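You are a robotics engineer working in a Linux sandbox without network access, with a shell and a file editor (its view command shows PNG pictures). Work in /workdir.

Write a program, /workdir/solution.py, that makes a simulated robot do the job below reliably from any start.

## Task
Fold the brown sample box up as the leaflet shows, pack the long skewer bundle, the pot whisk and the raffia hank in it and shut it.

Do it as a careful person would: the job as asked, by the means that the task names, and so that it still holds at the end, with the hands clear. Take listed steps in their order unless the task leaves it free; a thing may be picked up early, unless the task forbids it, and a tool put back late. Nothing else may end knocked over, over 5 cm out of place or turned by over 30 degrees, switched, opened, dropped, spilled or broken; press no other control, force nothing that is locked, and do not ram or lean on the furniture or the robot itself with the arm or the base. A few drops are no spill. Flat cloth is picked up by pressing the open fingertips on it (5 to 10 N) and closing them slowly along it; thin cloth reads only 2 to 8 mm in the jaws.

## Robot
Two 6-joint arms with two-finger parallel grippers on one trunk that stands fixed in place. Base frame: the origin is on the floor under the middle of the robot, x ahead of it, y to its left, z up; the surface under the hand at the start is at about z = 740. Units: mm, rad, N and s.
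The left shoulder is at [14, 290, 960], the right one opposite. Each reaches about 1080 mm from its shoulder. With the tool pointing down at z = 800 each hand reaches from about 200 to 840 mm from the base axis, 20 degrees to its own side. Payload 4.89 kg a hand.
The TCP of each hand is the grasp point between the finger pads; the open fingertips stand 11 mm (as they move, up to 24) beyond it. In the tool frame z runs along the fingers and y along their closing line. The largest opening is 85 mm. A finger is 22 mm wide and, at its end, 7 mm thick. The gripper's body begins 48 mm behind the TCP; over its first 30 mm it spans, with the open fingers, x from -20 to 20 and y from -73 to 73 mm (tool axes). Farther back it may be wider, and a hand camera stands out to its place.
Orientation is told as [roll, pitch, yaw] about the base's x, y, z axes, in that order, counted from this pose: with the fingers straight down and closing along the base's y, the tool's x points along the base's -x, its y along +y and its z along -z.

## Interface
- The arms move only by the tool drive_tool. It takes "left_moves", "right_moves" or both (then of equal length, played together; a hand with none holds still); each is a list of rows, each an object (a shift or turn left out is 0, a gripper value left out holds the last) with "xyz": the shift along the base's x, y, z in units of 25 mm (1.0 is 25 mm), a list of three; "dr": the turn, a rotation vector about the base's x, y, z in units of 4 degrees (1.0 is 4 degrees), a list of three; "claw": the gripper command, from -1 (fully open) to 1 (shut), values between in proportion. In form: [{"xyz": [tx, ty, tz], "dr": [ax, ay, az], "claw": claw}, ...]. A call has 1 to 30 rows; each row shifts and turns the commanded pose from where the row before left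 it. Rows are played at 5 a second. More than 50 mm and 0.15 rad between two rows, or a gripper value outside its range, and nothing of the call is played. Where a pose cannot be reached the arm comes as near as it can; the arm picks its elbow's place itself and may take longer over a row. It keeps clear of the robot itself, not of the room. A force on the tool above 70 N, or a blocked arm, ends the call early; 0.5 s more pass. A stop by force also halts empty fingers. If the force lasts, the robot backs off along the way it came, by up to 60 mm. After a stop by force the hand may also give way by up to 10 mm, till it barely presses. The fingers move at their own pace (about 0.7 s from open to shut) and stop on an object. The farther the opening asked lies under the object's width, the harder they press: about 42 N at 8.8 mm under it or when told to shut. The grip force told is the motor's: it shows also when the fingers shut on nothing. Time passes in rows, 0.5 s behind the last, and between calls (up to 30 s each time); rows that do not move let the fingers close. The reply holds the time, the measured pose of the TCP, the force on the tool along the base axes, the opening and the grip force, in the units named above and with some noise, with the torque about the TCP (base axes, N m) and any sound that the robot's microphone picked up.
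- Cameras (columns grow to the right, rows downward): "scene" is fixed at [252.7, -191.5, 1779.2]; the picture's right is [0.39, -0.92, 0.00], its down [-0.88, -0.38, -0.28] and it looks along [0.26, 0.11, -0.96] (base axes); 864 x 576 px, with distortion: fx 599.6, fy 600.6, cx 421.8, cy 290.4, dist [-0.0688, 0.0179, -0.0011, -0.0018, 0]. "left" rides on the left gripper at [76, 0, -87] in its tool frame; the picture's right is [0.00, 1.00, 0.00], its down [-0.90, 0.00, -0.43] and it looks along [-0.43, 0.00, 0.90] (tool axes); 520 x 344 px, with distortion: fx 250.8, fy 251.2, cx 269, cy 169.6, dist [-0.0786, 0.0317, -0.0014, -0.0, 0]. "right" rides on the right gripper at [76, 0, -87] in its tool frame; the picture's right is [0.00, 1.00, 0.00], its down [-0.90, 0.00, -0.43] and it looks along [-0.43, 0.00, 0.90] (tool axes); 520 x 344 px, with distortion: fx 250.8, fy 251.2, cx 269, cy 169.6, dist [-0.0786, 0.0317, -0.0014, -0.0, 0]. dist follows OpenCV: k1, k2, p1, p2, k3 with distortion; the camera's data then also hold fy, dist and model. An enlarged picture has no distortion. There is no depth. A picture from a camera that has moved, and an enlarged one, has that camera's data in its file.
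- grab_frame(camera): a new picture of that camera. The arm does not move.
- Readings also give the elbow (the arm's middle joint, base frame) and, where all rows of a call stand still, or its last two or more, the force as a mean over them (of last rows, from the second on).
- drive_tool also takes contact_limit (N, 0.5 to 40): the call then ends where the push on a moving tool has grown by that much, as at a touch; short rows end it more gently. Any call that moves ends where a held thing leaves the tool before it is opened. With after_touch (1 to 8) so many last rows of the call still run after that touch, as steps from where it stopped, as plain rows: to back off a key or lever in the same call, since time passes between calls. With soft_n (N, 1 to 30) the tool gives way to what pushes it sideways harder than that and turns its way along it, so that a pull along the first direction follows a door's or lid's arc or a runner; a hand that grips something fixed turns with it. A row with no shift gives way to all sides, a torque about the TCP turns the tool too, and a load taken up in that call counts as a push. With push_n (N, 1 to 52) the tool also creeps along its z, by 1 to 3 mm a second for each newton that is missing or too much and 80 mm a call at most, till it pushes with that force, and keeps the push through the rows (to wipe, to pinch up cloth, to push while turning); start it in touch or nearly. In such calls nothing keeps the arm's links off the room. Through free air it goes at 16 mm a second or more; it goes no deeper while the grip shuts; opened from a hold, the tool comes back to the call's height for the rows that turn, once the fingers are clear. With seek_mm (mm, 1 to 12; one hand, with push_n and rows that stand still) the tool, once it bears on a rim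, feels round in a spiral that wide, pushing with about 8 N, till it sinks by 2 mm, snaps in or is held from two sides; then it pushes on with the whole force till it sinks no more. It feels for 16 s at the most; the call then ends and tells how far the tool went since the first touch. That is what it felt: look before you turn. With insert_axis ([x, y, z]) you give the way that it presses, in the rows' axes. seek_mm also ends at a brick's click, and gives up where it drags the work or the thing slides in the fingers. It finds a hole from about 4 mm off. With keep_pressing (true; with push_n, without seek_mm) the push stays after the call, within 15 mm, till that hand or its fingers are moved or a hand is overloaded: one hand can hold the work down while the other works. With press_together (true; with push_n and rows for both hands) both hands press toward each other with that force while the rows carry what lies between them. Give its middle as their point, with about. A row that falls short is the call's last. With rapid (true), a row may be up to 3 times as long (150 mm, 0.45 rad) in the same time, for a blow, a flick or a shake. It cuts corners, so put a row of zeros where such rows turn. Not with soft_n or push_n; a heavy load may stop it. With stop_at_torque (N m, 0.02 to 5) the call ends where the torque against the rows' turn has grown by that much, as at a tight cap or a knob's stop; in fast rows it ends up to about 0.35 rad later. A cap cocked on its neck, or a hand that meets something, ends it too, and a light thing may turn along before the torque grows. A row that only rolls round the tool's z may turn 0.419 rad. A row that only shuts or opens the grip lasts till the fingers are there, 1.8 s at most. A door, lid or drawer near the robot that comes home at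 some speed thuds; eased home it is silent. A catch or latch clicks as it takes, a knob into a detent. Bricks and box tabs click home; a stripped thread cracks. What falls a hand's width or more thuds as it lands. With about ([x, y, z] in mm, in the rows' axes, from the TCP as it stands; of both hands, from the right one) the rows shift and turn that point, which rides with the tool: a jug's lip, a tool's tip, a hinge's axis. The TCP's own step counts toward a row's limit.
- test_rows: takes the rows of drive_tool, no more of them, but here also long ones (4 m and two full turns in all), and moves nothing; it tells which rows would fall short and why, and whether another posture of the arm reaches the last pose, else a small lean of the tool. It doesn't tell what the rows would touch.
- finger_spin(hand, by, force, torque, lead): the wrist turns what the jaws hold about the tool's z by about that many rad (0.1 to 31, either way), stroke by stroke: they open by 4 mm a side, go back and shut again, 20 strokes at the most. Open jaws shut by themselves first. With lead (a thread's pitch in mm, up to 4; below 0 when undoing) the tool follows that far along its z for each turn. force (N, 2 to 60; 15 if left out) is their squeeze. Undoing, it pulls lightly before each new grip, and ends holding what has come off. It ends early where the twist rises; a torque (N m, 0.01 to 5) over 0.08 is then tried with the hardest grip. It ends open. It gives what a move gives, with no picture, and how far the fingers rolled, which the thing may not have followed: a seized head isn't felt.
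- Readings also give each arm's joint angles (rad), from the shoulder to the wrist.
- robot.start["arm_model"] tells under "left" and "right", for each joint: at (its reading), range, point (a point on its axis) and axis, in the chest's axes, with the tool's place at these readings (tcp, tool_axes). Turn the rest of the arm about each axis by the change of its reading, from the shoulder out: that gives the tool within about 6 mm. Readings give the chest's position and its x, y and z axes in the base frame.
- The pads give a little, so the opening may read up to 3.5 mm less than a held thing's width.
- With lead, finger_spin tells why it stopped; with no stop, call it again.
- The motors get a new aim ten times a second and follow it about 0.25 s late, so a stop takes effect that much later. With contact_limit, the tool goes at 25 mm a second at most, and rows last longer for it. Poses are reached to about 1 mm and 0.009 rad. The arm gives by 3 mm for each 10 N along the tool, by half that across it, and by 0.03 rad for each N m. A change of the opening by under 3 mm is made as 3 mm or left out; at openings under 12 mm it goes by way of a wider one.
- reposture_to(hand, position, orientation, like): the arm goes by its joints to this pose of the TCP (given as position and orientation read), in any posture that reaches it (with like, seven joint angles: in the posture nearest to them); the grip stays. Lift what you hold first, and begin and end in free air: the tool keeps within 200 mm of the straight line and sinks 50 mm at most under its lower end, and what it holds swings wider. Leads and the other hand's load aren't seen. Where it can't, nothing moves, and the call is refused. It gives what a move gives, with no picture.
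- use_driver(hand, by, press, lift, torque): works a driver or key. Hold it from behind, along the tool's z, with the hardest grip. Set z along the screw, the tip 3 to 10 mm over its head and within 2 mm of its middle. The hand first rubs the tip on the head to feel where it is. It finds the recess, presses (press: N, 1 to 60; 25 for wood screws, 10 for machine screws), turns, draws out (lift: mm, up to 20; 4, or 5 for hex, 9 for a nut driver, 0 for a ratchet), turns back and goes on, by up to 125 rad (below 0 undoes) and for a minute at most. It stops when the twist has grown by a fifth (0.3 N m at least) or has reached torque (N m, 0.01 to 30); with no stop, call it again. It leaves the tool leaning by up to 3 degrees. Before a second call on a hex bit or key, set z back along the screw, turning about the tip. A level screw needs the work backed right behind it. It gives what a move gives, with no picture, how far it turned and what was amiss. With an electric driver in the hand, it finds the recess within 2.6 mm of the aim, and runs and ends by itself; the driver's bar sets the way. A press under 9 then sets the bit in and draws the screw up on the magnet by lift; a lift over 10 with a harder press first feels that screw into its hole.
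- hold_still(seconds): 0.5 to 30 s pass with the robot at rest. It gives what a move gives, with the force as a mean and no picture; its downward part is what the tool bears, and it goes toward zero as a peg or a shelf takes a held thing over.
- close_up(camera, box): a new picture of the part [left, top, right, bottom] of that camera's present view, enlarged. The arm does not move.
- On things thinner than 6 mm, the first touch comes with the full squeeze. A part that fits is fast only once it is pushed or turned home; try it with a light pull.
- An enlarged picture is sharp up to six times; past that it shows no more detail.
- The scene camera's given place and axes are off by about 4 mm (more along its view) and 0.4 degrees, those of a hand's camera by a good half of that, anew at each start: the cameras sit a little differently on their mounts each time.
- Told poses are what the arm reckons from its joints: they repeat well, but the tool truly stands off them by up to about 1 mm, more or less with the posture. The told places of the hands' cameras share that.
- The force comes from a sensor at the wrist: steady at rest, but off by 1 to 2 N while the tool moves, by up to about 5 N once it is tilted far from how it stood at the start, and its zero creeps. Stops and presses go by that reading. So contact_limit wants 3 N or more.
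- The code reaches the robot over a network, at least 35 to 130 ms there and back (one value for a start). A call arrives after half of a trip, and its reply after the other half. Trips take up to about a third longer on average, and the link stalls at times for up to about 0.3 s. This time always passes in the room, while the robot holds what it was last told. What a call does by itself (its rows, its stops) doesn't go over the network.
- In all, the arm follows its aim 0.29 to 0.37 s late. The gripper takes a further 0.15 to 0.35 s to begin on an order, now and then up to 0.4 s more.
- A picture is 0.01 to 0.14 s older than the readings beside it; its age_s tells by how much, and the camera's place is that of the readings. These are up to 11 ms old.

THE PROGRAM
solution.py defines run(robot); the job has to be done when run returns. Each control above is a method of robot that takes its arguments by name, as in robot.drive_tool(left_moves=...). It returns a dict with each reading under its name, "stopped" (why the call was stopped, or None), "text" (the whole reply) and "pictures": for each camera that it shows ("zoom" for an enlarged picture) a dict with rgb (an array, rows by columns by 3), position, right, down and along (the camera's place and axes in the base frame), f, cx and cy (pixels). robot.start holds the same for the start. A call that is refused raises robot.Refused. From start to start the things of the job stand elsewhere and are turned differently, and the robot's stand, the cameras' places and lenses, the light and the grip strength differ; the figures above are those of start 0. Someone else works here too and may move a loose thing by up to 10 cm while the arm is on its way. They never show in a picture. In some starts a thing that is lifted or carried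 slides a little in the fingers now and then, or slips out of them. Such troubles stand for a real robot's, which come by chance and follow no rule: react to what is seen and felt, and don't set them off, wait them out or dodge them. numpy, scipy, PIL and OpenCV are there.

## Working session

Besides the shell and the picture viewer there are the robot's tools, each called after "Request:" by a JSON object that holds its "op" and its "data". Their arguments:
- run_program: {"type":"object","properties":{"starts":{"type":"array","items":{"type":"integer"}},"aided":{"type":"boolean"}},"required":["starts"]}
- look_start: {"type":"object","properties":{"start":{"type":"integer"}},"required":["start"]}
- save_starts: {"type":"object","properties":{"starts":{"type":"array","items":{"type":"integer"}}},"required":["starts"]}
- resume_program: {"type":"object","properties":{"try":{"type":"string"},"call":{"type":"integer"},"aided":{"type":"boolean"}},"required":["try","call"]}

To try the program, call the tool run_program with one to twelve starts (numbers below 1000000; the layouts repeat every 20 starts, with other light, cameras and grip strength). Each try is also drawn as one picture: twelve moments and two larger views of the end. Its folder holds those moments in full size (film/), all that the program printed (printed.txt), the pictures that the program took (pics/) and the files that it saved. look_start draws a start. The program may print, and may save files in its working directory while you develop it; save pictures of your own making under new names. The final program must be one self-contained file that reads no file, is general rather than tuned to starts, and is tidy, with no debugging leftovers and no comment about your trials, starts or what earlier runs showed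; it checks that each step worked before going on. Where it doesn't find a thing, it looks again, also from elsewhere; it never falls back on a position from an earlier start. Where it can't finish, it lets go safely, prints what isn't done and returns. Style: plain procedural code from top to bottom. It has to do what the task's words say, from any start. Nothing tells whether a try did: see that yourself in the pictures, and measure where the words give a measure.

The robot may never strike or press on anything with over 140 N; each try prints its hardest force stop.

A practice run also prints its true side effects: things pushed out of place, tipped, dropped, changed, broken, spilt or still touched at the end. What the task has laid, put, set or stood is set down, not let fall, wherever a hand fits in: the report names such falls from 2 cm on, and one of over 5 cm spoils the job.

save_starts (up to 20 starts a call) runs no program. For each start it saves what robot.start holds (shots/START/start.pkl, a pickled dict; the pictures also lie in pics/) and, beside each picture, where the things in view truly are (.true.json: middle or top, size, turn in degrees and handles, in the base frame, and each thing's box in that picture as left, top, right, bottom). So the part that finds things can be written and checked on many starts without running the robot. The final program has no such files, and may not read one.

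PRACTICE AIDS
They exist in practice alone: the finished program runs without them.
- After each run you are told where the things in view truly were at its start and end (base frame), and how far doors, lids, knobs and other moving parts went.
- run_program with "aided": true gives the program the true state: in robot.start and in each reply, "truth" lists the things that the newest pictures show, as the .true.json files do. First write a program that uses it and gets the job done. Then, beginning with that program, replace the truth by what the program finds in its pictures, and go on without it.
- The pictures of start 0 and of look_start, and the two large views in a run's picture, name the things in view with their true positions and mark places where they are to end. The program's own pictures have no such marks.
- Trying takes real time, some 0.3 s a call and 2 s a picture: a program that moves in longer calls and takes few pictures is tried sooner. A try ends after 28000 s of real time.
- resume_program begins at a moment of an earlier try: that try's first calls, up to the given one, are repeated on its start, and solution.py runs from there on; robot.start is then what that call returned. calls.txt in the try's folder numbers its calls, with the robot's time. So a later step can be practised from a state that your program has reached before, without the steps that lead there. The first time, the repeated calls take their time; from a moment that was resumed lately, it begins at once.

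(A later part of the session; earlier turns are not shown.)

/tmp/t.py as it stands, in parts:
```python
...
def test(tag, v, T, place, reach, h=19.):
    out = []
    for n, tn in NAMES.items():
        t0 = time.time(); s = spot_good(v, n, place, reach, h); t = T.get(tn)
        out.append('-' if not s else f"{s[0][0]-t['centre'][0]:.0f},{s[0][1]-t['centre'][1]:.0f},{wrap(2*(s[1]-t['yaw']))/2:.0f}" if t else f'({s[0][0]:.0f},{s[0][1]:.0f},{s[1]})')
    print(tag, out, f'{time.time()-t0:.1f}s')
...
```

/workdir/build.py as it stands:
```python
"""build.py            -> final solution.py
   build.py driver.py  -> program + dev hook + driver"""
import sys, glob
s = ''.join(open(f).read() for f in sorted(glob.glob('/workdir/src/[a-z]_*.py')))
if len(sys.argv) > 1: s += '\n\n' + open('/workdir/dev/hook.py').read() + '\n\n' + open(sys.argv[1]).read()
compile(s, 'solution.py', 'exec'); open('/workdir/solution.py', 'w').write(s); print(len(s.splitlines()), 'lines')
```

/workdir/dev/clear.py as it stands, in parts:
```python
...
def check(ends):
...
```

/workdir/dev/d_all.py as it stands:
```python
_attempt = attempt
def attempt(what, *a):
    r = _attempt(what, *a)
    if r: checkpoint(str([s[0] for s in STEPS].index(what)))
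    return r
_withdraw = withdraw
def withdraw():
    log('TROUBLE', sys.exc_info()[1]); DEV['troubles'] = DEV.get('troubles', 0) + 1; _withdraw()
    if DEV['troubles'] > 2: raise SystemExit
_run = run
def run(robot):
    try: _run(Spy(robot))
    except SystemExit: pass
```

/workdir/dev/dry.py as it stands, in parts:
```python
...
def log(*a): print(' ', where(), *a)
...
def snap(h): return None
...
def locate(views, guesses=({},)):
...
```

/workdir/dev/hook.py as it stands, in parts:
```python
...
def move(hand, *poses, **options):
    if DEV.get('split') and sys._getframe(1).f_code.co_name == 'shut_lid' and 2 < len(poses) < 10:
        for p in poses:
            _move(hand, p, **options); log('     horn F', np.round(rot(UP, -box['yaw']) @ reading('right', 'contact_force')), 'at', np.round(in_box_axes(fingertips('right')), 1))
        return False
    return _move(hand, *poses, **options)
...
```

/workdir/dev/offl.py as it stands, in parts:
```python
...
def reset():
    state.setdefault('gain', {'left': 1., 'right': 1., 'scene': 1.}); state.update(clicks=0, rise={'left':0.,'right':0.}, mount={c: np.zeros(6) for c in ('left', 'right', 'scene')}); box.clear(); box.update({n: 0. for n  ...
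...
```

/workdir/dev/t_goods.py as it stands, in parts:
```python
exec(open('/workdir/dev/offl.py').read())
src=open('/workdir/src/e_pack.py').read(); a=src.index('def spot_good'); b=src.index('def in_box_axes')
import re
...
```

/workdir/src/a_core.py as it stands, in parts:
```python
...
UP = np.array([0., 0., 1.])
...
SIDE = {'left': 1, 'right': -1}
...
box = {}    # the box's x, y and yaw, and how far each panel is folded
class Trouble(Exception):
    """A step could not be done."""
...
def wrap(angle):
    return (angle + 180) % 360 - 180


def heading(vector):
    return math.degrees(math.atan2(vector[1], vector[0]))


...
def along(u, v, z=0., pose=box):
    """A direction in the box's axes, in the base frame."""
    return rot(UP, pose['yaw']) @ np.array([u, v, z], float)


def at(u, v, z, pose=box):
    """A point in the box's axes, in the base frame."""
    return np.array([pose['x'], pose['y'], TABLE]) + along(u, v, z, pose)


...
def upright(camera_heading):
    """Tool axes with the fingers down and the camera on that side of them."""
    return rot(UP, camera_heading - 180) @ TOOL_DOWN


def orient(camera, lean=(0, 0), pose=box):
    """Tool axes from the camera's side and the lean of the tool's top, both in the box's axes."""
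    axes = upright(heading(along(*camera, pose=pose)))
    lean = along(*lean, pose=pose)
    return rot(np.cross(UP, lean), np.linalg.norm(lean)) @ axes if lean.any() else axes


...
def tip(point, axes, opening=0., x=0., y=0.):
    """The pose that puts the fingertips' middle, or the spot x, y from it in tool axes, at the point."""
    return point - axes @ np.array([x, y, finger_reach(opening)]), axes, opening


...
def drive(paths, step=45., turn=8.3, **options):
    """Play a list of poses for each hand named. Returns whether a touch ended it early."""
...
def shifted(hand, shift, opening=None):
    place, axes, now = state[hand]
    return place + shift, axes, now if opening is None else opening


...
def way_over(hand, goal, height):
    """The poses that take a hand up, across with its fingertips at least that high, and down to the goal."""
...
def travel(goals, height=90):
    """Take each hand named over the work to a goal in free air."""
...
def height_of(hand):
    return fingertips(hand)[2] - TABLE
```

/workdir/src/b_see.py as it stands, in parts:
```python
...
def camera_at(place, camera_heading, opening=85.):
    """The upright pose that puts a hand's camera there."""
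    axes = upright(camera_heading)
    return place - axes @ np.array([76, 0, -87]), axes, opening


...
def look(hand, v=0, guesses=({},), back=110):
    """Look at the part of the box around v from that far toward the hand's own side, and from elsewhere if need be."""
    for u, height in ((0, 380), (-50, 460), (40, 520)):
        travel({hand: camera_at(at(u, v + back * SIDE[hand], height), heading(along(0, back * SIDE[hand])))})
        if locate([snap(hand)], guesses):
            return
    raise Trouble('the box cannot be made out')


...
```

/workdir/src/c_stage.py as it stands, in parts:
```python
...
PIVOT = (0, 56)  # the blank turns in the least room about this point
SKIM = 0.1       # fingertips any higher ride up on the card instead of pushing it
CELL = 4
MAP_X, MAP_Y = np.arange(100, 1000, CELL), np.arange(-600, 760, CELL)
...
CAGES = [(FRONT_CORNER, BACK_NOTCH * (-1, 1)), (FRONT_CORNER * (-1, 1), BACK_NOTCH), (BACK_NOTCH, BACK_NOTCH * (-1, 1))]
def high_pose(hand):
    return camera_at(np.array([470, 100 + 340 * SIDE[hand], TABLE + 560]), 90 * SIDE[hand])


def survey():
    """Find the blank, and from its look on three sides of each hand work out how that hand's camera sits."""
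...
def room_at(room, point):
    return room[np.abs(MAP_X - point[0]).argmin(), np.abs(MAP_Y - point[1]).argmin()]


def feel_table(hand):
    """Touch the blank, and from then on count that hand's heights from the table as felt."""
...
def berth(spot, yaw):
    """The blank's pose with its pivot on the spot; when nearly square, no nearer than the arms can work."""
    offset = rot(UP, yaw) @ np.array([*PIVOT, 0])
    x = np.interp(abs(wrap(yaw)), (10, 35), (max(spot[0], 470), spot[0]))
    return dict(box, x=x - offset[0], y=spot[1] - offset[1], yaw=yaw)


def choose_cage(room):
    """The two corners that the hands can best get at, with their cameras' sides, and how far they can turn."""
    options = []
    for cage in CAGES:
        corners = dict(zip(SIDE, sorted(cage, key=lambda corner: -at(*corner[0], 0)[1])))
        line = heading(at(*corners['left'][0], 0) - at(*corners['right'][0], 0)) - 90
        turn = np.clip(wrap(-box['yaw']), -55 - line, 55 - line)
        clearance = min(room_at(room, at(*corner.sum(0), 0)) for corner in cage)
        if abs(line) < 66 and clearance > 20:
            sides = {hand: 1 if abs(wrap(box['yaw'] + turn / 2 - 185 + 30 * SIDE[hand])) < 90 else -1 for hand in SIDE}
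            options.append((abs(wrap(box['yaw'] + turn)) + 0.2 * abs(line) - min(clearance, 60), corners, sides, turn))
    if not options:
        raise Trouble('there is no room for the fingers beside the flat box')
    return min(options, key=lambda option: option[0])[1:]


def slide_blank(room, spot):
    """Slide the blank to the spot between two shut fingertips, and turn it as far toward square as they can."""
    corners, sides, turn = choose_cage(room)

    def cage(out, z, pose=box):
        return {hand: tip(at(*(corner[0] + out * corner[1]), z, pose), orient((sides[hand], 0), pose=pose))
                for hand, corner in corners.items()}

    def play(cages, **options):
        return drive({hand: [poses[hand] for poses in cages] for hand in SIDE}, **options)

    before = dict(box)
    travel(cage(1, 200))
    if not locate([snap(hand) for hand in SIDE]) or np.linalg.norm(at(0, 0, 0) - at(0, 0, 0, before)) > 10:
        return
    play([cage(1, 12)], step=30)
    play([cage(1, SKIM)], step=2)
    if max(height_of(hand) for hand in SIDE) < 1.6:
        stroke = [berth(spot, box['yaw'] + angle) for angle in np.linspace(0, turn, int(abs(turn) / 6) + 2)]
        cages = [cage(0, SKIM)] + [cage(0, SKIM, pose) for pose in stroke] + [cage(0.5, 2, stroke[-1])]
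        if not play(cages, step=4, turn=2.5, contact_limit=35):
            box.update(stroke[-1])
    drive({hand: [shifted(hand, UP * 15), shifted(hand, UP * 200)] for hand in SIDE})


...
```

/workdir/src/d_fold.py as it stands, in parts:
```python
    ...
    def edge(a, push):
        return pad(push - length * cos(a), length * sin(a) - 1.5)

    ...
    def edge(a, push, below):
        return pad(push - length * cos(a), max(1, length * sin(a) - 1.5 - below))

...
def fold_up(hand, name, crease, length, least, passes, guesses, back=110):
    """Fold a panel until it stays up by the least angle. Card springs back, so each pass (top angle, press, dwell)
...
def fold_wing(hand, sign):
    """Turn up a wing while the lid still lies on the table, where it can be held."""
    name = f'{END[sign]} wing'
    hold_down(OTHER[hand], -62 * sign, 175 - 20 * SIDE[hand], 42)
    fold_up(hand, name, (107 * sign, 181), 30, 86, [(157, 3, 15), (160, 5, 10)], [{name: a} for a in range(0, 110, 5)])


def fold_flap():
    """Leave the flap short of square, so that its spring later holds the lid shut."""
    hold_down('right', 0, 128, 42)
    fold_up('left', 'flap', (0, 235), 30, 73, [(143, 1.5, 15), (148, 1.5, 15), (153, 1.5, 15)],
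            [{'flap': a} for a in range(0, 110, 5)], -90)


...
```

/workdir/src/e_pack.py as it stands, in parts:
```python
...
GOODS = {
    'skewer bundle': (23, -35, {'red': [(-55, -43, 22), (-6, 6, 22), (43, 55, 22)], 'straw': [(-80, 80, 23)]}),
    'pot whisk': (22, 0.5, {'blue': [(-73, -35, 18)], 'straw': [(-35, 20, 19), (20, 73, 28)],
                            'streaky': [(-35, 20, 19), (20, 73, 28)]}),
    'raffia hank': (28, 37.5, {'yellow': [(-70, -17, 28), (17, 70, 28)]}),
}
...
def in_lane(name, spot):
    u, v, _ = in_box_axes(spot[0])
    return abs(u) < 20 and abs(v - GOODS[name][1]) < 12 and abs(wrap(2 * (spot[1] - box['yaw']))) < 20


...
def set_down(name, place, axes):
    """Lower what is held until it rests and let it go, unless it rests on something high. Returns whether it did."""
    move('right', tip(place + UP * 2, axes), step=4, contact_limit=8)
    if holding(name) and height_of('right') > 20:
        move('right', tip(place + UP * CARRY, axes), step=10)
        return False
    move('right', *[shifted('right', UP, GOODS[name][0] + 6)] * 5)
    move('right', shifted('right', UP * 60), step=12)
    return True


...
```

```bash
cd /workdir && python3 - <<'E'
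s=open('src/c_stage.py').read()
a=s.index('def choose_cage'); 
new='''def choose_cage(room):
    """The two corners that the hands can best get at, with their cameras' sides, and how far they can turn."""
    options = []
    for cage in CAGES:
        corners = dict(zip(SIDE, sorted(cage, key=lambda corner: -at(*corner[0], 0)[1])))
        line = heading(at(*corners['left'][0], 0) - at(*corners['right'][0], 0)) - 90
        turn = np.clip(wrap(-box['yaw']), -75 - line, 28 - line)
        clearance = min(room_at(room, at(*corner.sum(0), 0)) for corner in cage)
        if -84 < line < 33 and clearance > 20:
            sides = {hand: 1 if abs(wrap(box['yaw'] + turn / 2 - 185 + 30 * SIDE[hand])) < 90 else -1 for hand in SIDE}
            cost = abs(wrap(box['yaw'] + turn)) + 0.1 * abs(line + 25) - 0.2 * min(clearance, 60)
            options.append((cost, corners, sides, turn))
    if not options:
        raise Trouble('there is no room for the fingers beside the flat box')
    return min(options, key=lambda option: option[0])[1:]


def skim(hand, point):
    """The point at a height where a fingertip pushes the card's edge. Near its foot an arm is too stiff to rub."""
    return point + UP * np.interp(np.hypot(point[0] - 60, point[1] - 420 * SIDE[hand]), (330, 380), (0.9, 0.1))


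def turn_blank(room, spot):
    """Take the blank between two shut fingertips and turn it on the spot as far toward square as they can."""
    corners, sides, turn = choose_cage(room)

    def cage(out, z=0, pose=box):
        return {hand: tip(skim(hand, at(*(corner[0] + out * corner[1]), z, pose)), orient((sides[hand], 0), pose=pose))
                for hand, corner in corners.items()}

    def play(cages, **options):
        return drive({hand: [poses[hand] for poses in cages] for hand in SIDE}, **options)

    before = at(0, 0, 0)
    travel(cage(1, 200))
    if not locate([snap(hand) for hand in SIDE]) or np.linalg.norm(at(0, 0, 0) - before) > 10:
        return
    play([cage(1, 12)], step=30)
    if not play([cage(1)], step=2, contact_limit=25) and max(height_of(hand) for hand in SIDE) < 2:
        stroke = [berth(spot, box['yaw'] + angle) for angle in np.linspace(0, turn, int(abs(turn) / 6) + 2)]
        cages = [cage(0)] + [cage(0, 0, pose) for pose in stroke] + [cage(0.5, 2, stroke[-1])]
        if not play(cages, step=4, turn=2.5, contact_limit=25):
            box.update(stroke[-1])
    drive({hand: [shifted(hand, UP * 15), shifted(hand, UP * 200)] for hand in SIDE})


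def drag_blank(shift):
    """Press on the base and slide the blank along. The fingertips slip on it by a sixth of their way."""
    start, axes = at(0, 0, 0) - shift / 10, upright(-90)
    travel({'right': tip(start + UP * 15, axes)})
    move('right', tip(start - UP * 3, axes), step=2.5, contact_limit=25)
    if height_of('right') > 1.5:
        move('right', shifted('right', shift * 1.18), step=10)
        box.update(x=box['x'] + shift[0], y=box['y'] + shift[1])
    move('right', shifted('right', UP * 20), step=6)


def lay_square():
    """Bring the blank to open table, with its length straight ahead and its lid to the left."""
    room = survey()
    for hand in SIDE:
        feel_table(hand)
    x, y = np.meshgrid(MAP_X, MAP_Y, indexing='ij')
    merit = np.minimum(room, 255) - 0.1 * np.hypot(x - 520, y - 206) - 1000 * ((x > 520) | (np.abs(y - 230) > 70))
    spot = x.flat[merit.argmax()], y.flat[merit.argmax()]
    for _ in range(14):
        shift = at(*PIVOT, 0, berth(spot, box['yaw'])) - at(*PIVOT, 0)
        square = abs(wrap(box['yaw'])) < 3
        if np.linalg.norm(shift) > (10 if square else 30):
            drag_blank(shift)
        elif not square:
            turn_blank(room, spot)
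        else:
            return
        travel({hand: high_pose(hand) for hand in SIDE})
        if not locate([snap(hand) for hand in SIDE]):
            room = survey()
    raise Trouble('the flat box cannot be laid square')
'''
s=s[:a]+new
s=s.replace("SKIM = 0.1       # fingertips any higher ride up on the card instead of pushing it\n","")
open('src/c_stage.py','w').write(s)
def sub(f,a,b):
    s=open(f).read(); assert s.count(a)==1,(f,a,s.count(a)); open(f,'w').write(s.replace(a,b))
sub('src/b_see.py',"""        travel({hand: camera_at(at(u, v + back * SIDE[hand], height), heading(along(0, back * SIDE[hand])))})
""","""        goal = camera_at(at(u, v + back * SIDE[hand], height), heading(along(0, back * SIDE[hand])))
        move(hand, *way_over(hand, goal, 90))
""")
sub('src/d_fold.py',"""    fold_up(hand, name, (107 * sign, 181), 30, 86, [(157, 3, 15), (160, 5, 10)], [{name: a} for a in range(0, 110, 5)])
""","""    fold_up(hand, name, (107 * sign, 181), 30, 85, [(157, 3, 15), (160, 5, 10)],
            [{name: a} for a in range(0, 110, 5)], 150 - 40 * SIDE[hand])
""")
sub('src/d_fold.py',"30, 73, [(143, 1.5, 15), (148, 1.5, 15), (153, 1.5, 15)]","30, 72, [(138, 1.5, 15), (143, 1.5, 15), (148, 1.5, 15)]")
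sub('src/e_pack.py',"(23, -35, {","(23, -35.5, {")
sub('src/e_pack.py',"(22, 0.5, {","(22, 4, {")
sub('src/e_pack.py',"(28, 37.5, {","(28, 39.5, {")
sub('src/e_pack.py',"GOODS[name][0] + 6)","GOODS[name][0] + 5)")
sub('src/e_pack.py',"abs(u) < 20 and abs(v - GOODS[name][1]) < 12 and","abs(u) < 22 and -18 < v - GOODS[name][1] < 10 and")
E
cat > dev/d_stage.py <<'E'
exec(open('/workdir/dev/d_all.py').read())
STEPS = STEPS[:1]
_cc = choose_cage
def choose_cage(room):
    r = _cc(room); c = r[0]; log(f"  CAGE yaw {box['yaw']:.0f} line {heading(at(*c['left'][0], 0) - at(*c['right'][0], 0)) - 90:.0f} turn {r[2]:.0f} room {room_at(room, at(*PIVOT, 0)):.0f}"); return r
E
python3 - <<'E'
exec(open('/workdir/dev/offl.py').read()); reset()
room=np.full((len(MAP_X),len(MAP_Y)),200.); n=[]
for y in range(-180,180,3):
    box.update(x=500.,y=150.,yaw=float(y)); k=0
    while abs(wrap(box['yaw']))>=3 and k<9:
        box['yaw']+=choose_cage(room)[2]; k+=1
    n.append(k)
print(''.join(map(str,n)))
E
python3 build.py dev/d_stage.py; for p in "520 245" "466 211"; do python3 dev/dry.py $p | cut -c1-200; done
```

```text
333333333333333332222222222222222222222222222222111111111111011111111111111111111111111222222222222222222222222222223333
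1234 lines
fold the near wing {'r look<fold_up<fold_wing': 817, 'r prise<fold_up<fold_wing': 817, 'r fold_over<fold_up<fold_wing': 814}
fold the flap {'r hover<hold_down<fold_flap': 817}
time 609 (reach limit 817)
time 607 (reach limit 817)
```

```bash
cd /workdir && tail -3 dev/d_stage.py >> dev/hook.py && python3 build.py dev/d_all.py
cat > dev/rep.py <<'E'
"""rep.py run_prefix: one compact line per start"""
import sys, glob, re
for d in sorted(glob.glob(f'/workdir/runs/{sys.argv[1]}_*')):
    L = open(d + '/log.txt').read().splitlines(); T = '\n'.join(L); n = lambda p: len(re.findall(p, T))
    cp = re.findall(r'checkpoint (\d+) call (\d+)', T); loc = re.findall(r'LOCATE True \S+ at (\S+) err (\S+)', T)
    err = max((max(abs(float(x)) for x in e.split(',')[:2]) for _, e in loc), default=0)
    rest = lambda k: ','.join(m for m in re.findall(r'LOCATE.* ' + k + r'=\S+?\((\d+)\)', T) if int(m) > 5)
    print(d[-9:], 'cp', cp[-1] if cp else '', 'box', loc[-1][0], f'maxerr {err:.0f}', 'drag', n(r'drag_blank.*\n(?!.*drag_blank)'), 'cage', n('CAGE'), 'stops', n('passed its limit'), 'notloc', n('LOCATE False'),
          'sides', rest('FS'), rest('NS'), 'tucks', n(r'tuck_front.*\n(?!.*tuck_front)'), 'press', n(r'press_front.*\n(?!.*press_front)'), 'NW', rest('NW'), 'flap', rest('FLA'), 'picks', n(r'pick:.*\n(?!.*(pick:|SPOT))'), 'lid', rest('LID'), 'miss', n('MISSED'))
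    for l in L:
        if 'TROUBLE' in l or 'out of reach' in l or 'hands gap' in l: print('     ', l[:60], '...', l[-110:] if len(l) > 170 else l[60:])
E
python3 dev/rep.py 049 | cut -c1-230 | grep -v "^   "
```

```text
1245 lines
_start101 cp ('11', '309') box 516.3,140.0,-1.6 maxerr 3 drag 0 cage 0 stops 0 notloc 0 sides 90 91 tucks 1 press 1 NW 88 flap 79 picks 3 lid 90 miss 0
_start102 cp ('11', '310') box 516.6,146.6,-0.2 maxerr 3 drag 0 cage 0 stops 0 notloc 0 sides 91 90 tucks 1 press 1 NW 86 flap 78 picks 3 lid 89 miss 0
_start103 cp ('11', '346') box 513.7,139.7,-1.1 maxerr 2 drag 0 cage 0 stops 0 notloc 0 sides 90 87 tucks 2 press 1 NW 88 flap 79 picks 3 lid 90 miss 0
_start104 cp ('11', '399') box 471.2,121.1,0.5 maxerr 2 drag 0 cage 0 stops 7 notloc 0 sides 90 90 tucks 1 press 1 NW 88 flap 76 picks 3 lid 90 miss 0
_start105 cp ('6', '171') box 465.5,211.3,0.3 maxerr 2 drag 0 cage 0 stops 0 notloc 0 sides 89 92 tucks 1 press 1 NW  flap  picks 0 lid  miss 0
_start109 cp ('11', '332') box 507.6,135.0,-1.1 maxerr 3 drag 0 cage 0 stops 0 notloc 0 sides 90 91 tucks 1 press 1 NW 88 flap 74 picks 3 lid 92 miss 0Traceback (most recent call last):
  File "/workdir/dev/rep.py", line 8, in <module>
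    print(d[-9:], 'cp', cp[-1] if cp else '', 'box', loc[-1][0], f'maxerr {err:.0f}', 'drag', n(r'drag_blank.*\n(?!.*drag_blank)'), 'cage', n('CAGE'), 'stops', n('passed its limit'), 'notloc', n('LOCATE False'),
                                                     ~~~^^^^
IndexError: list index out of range
```

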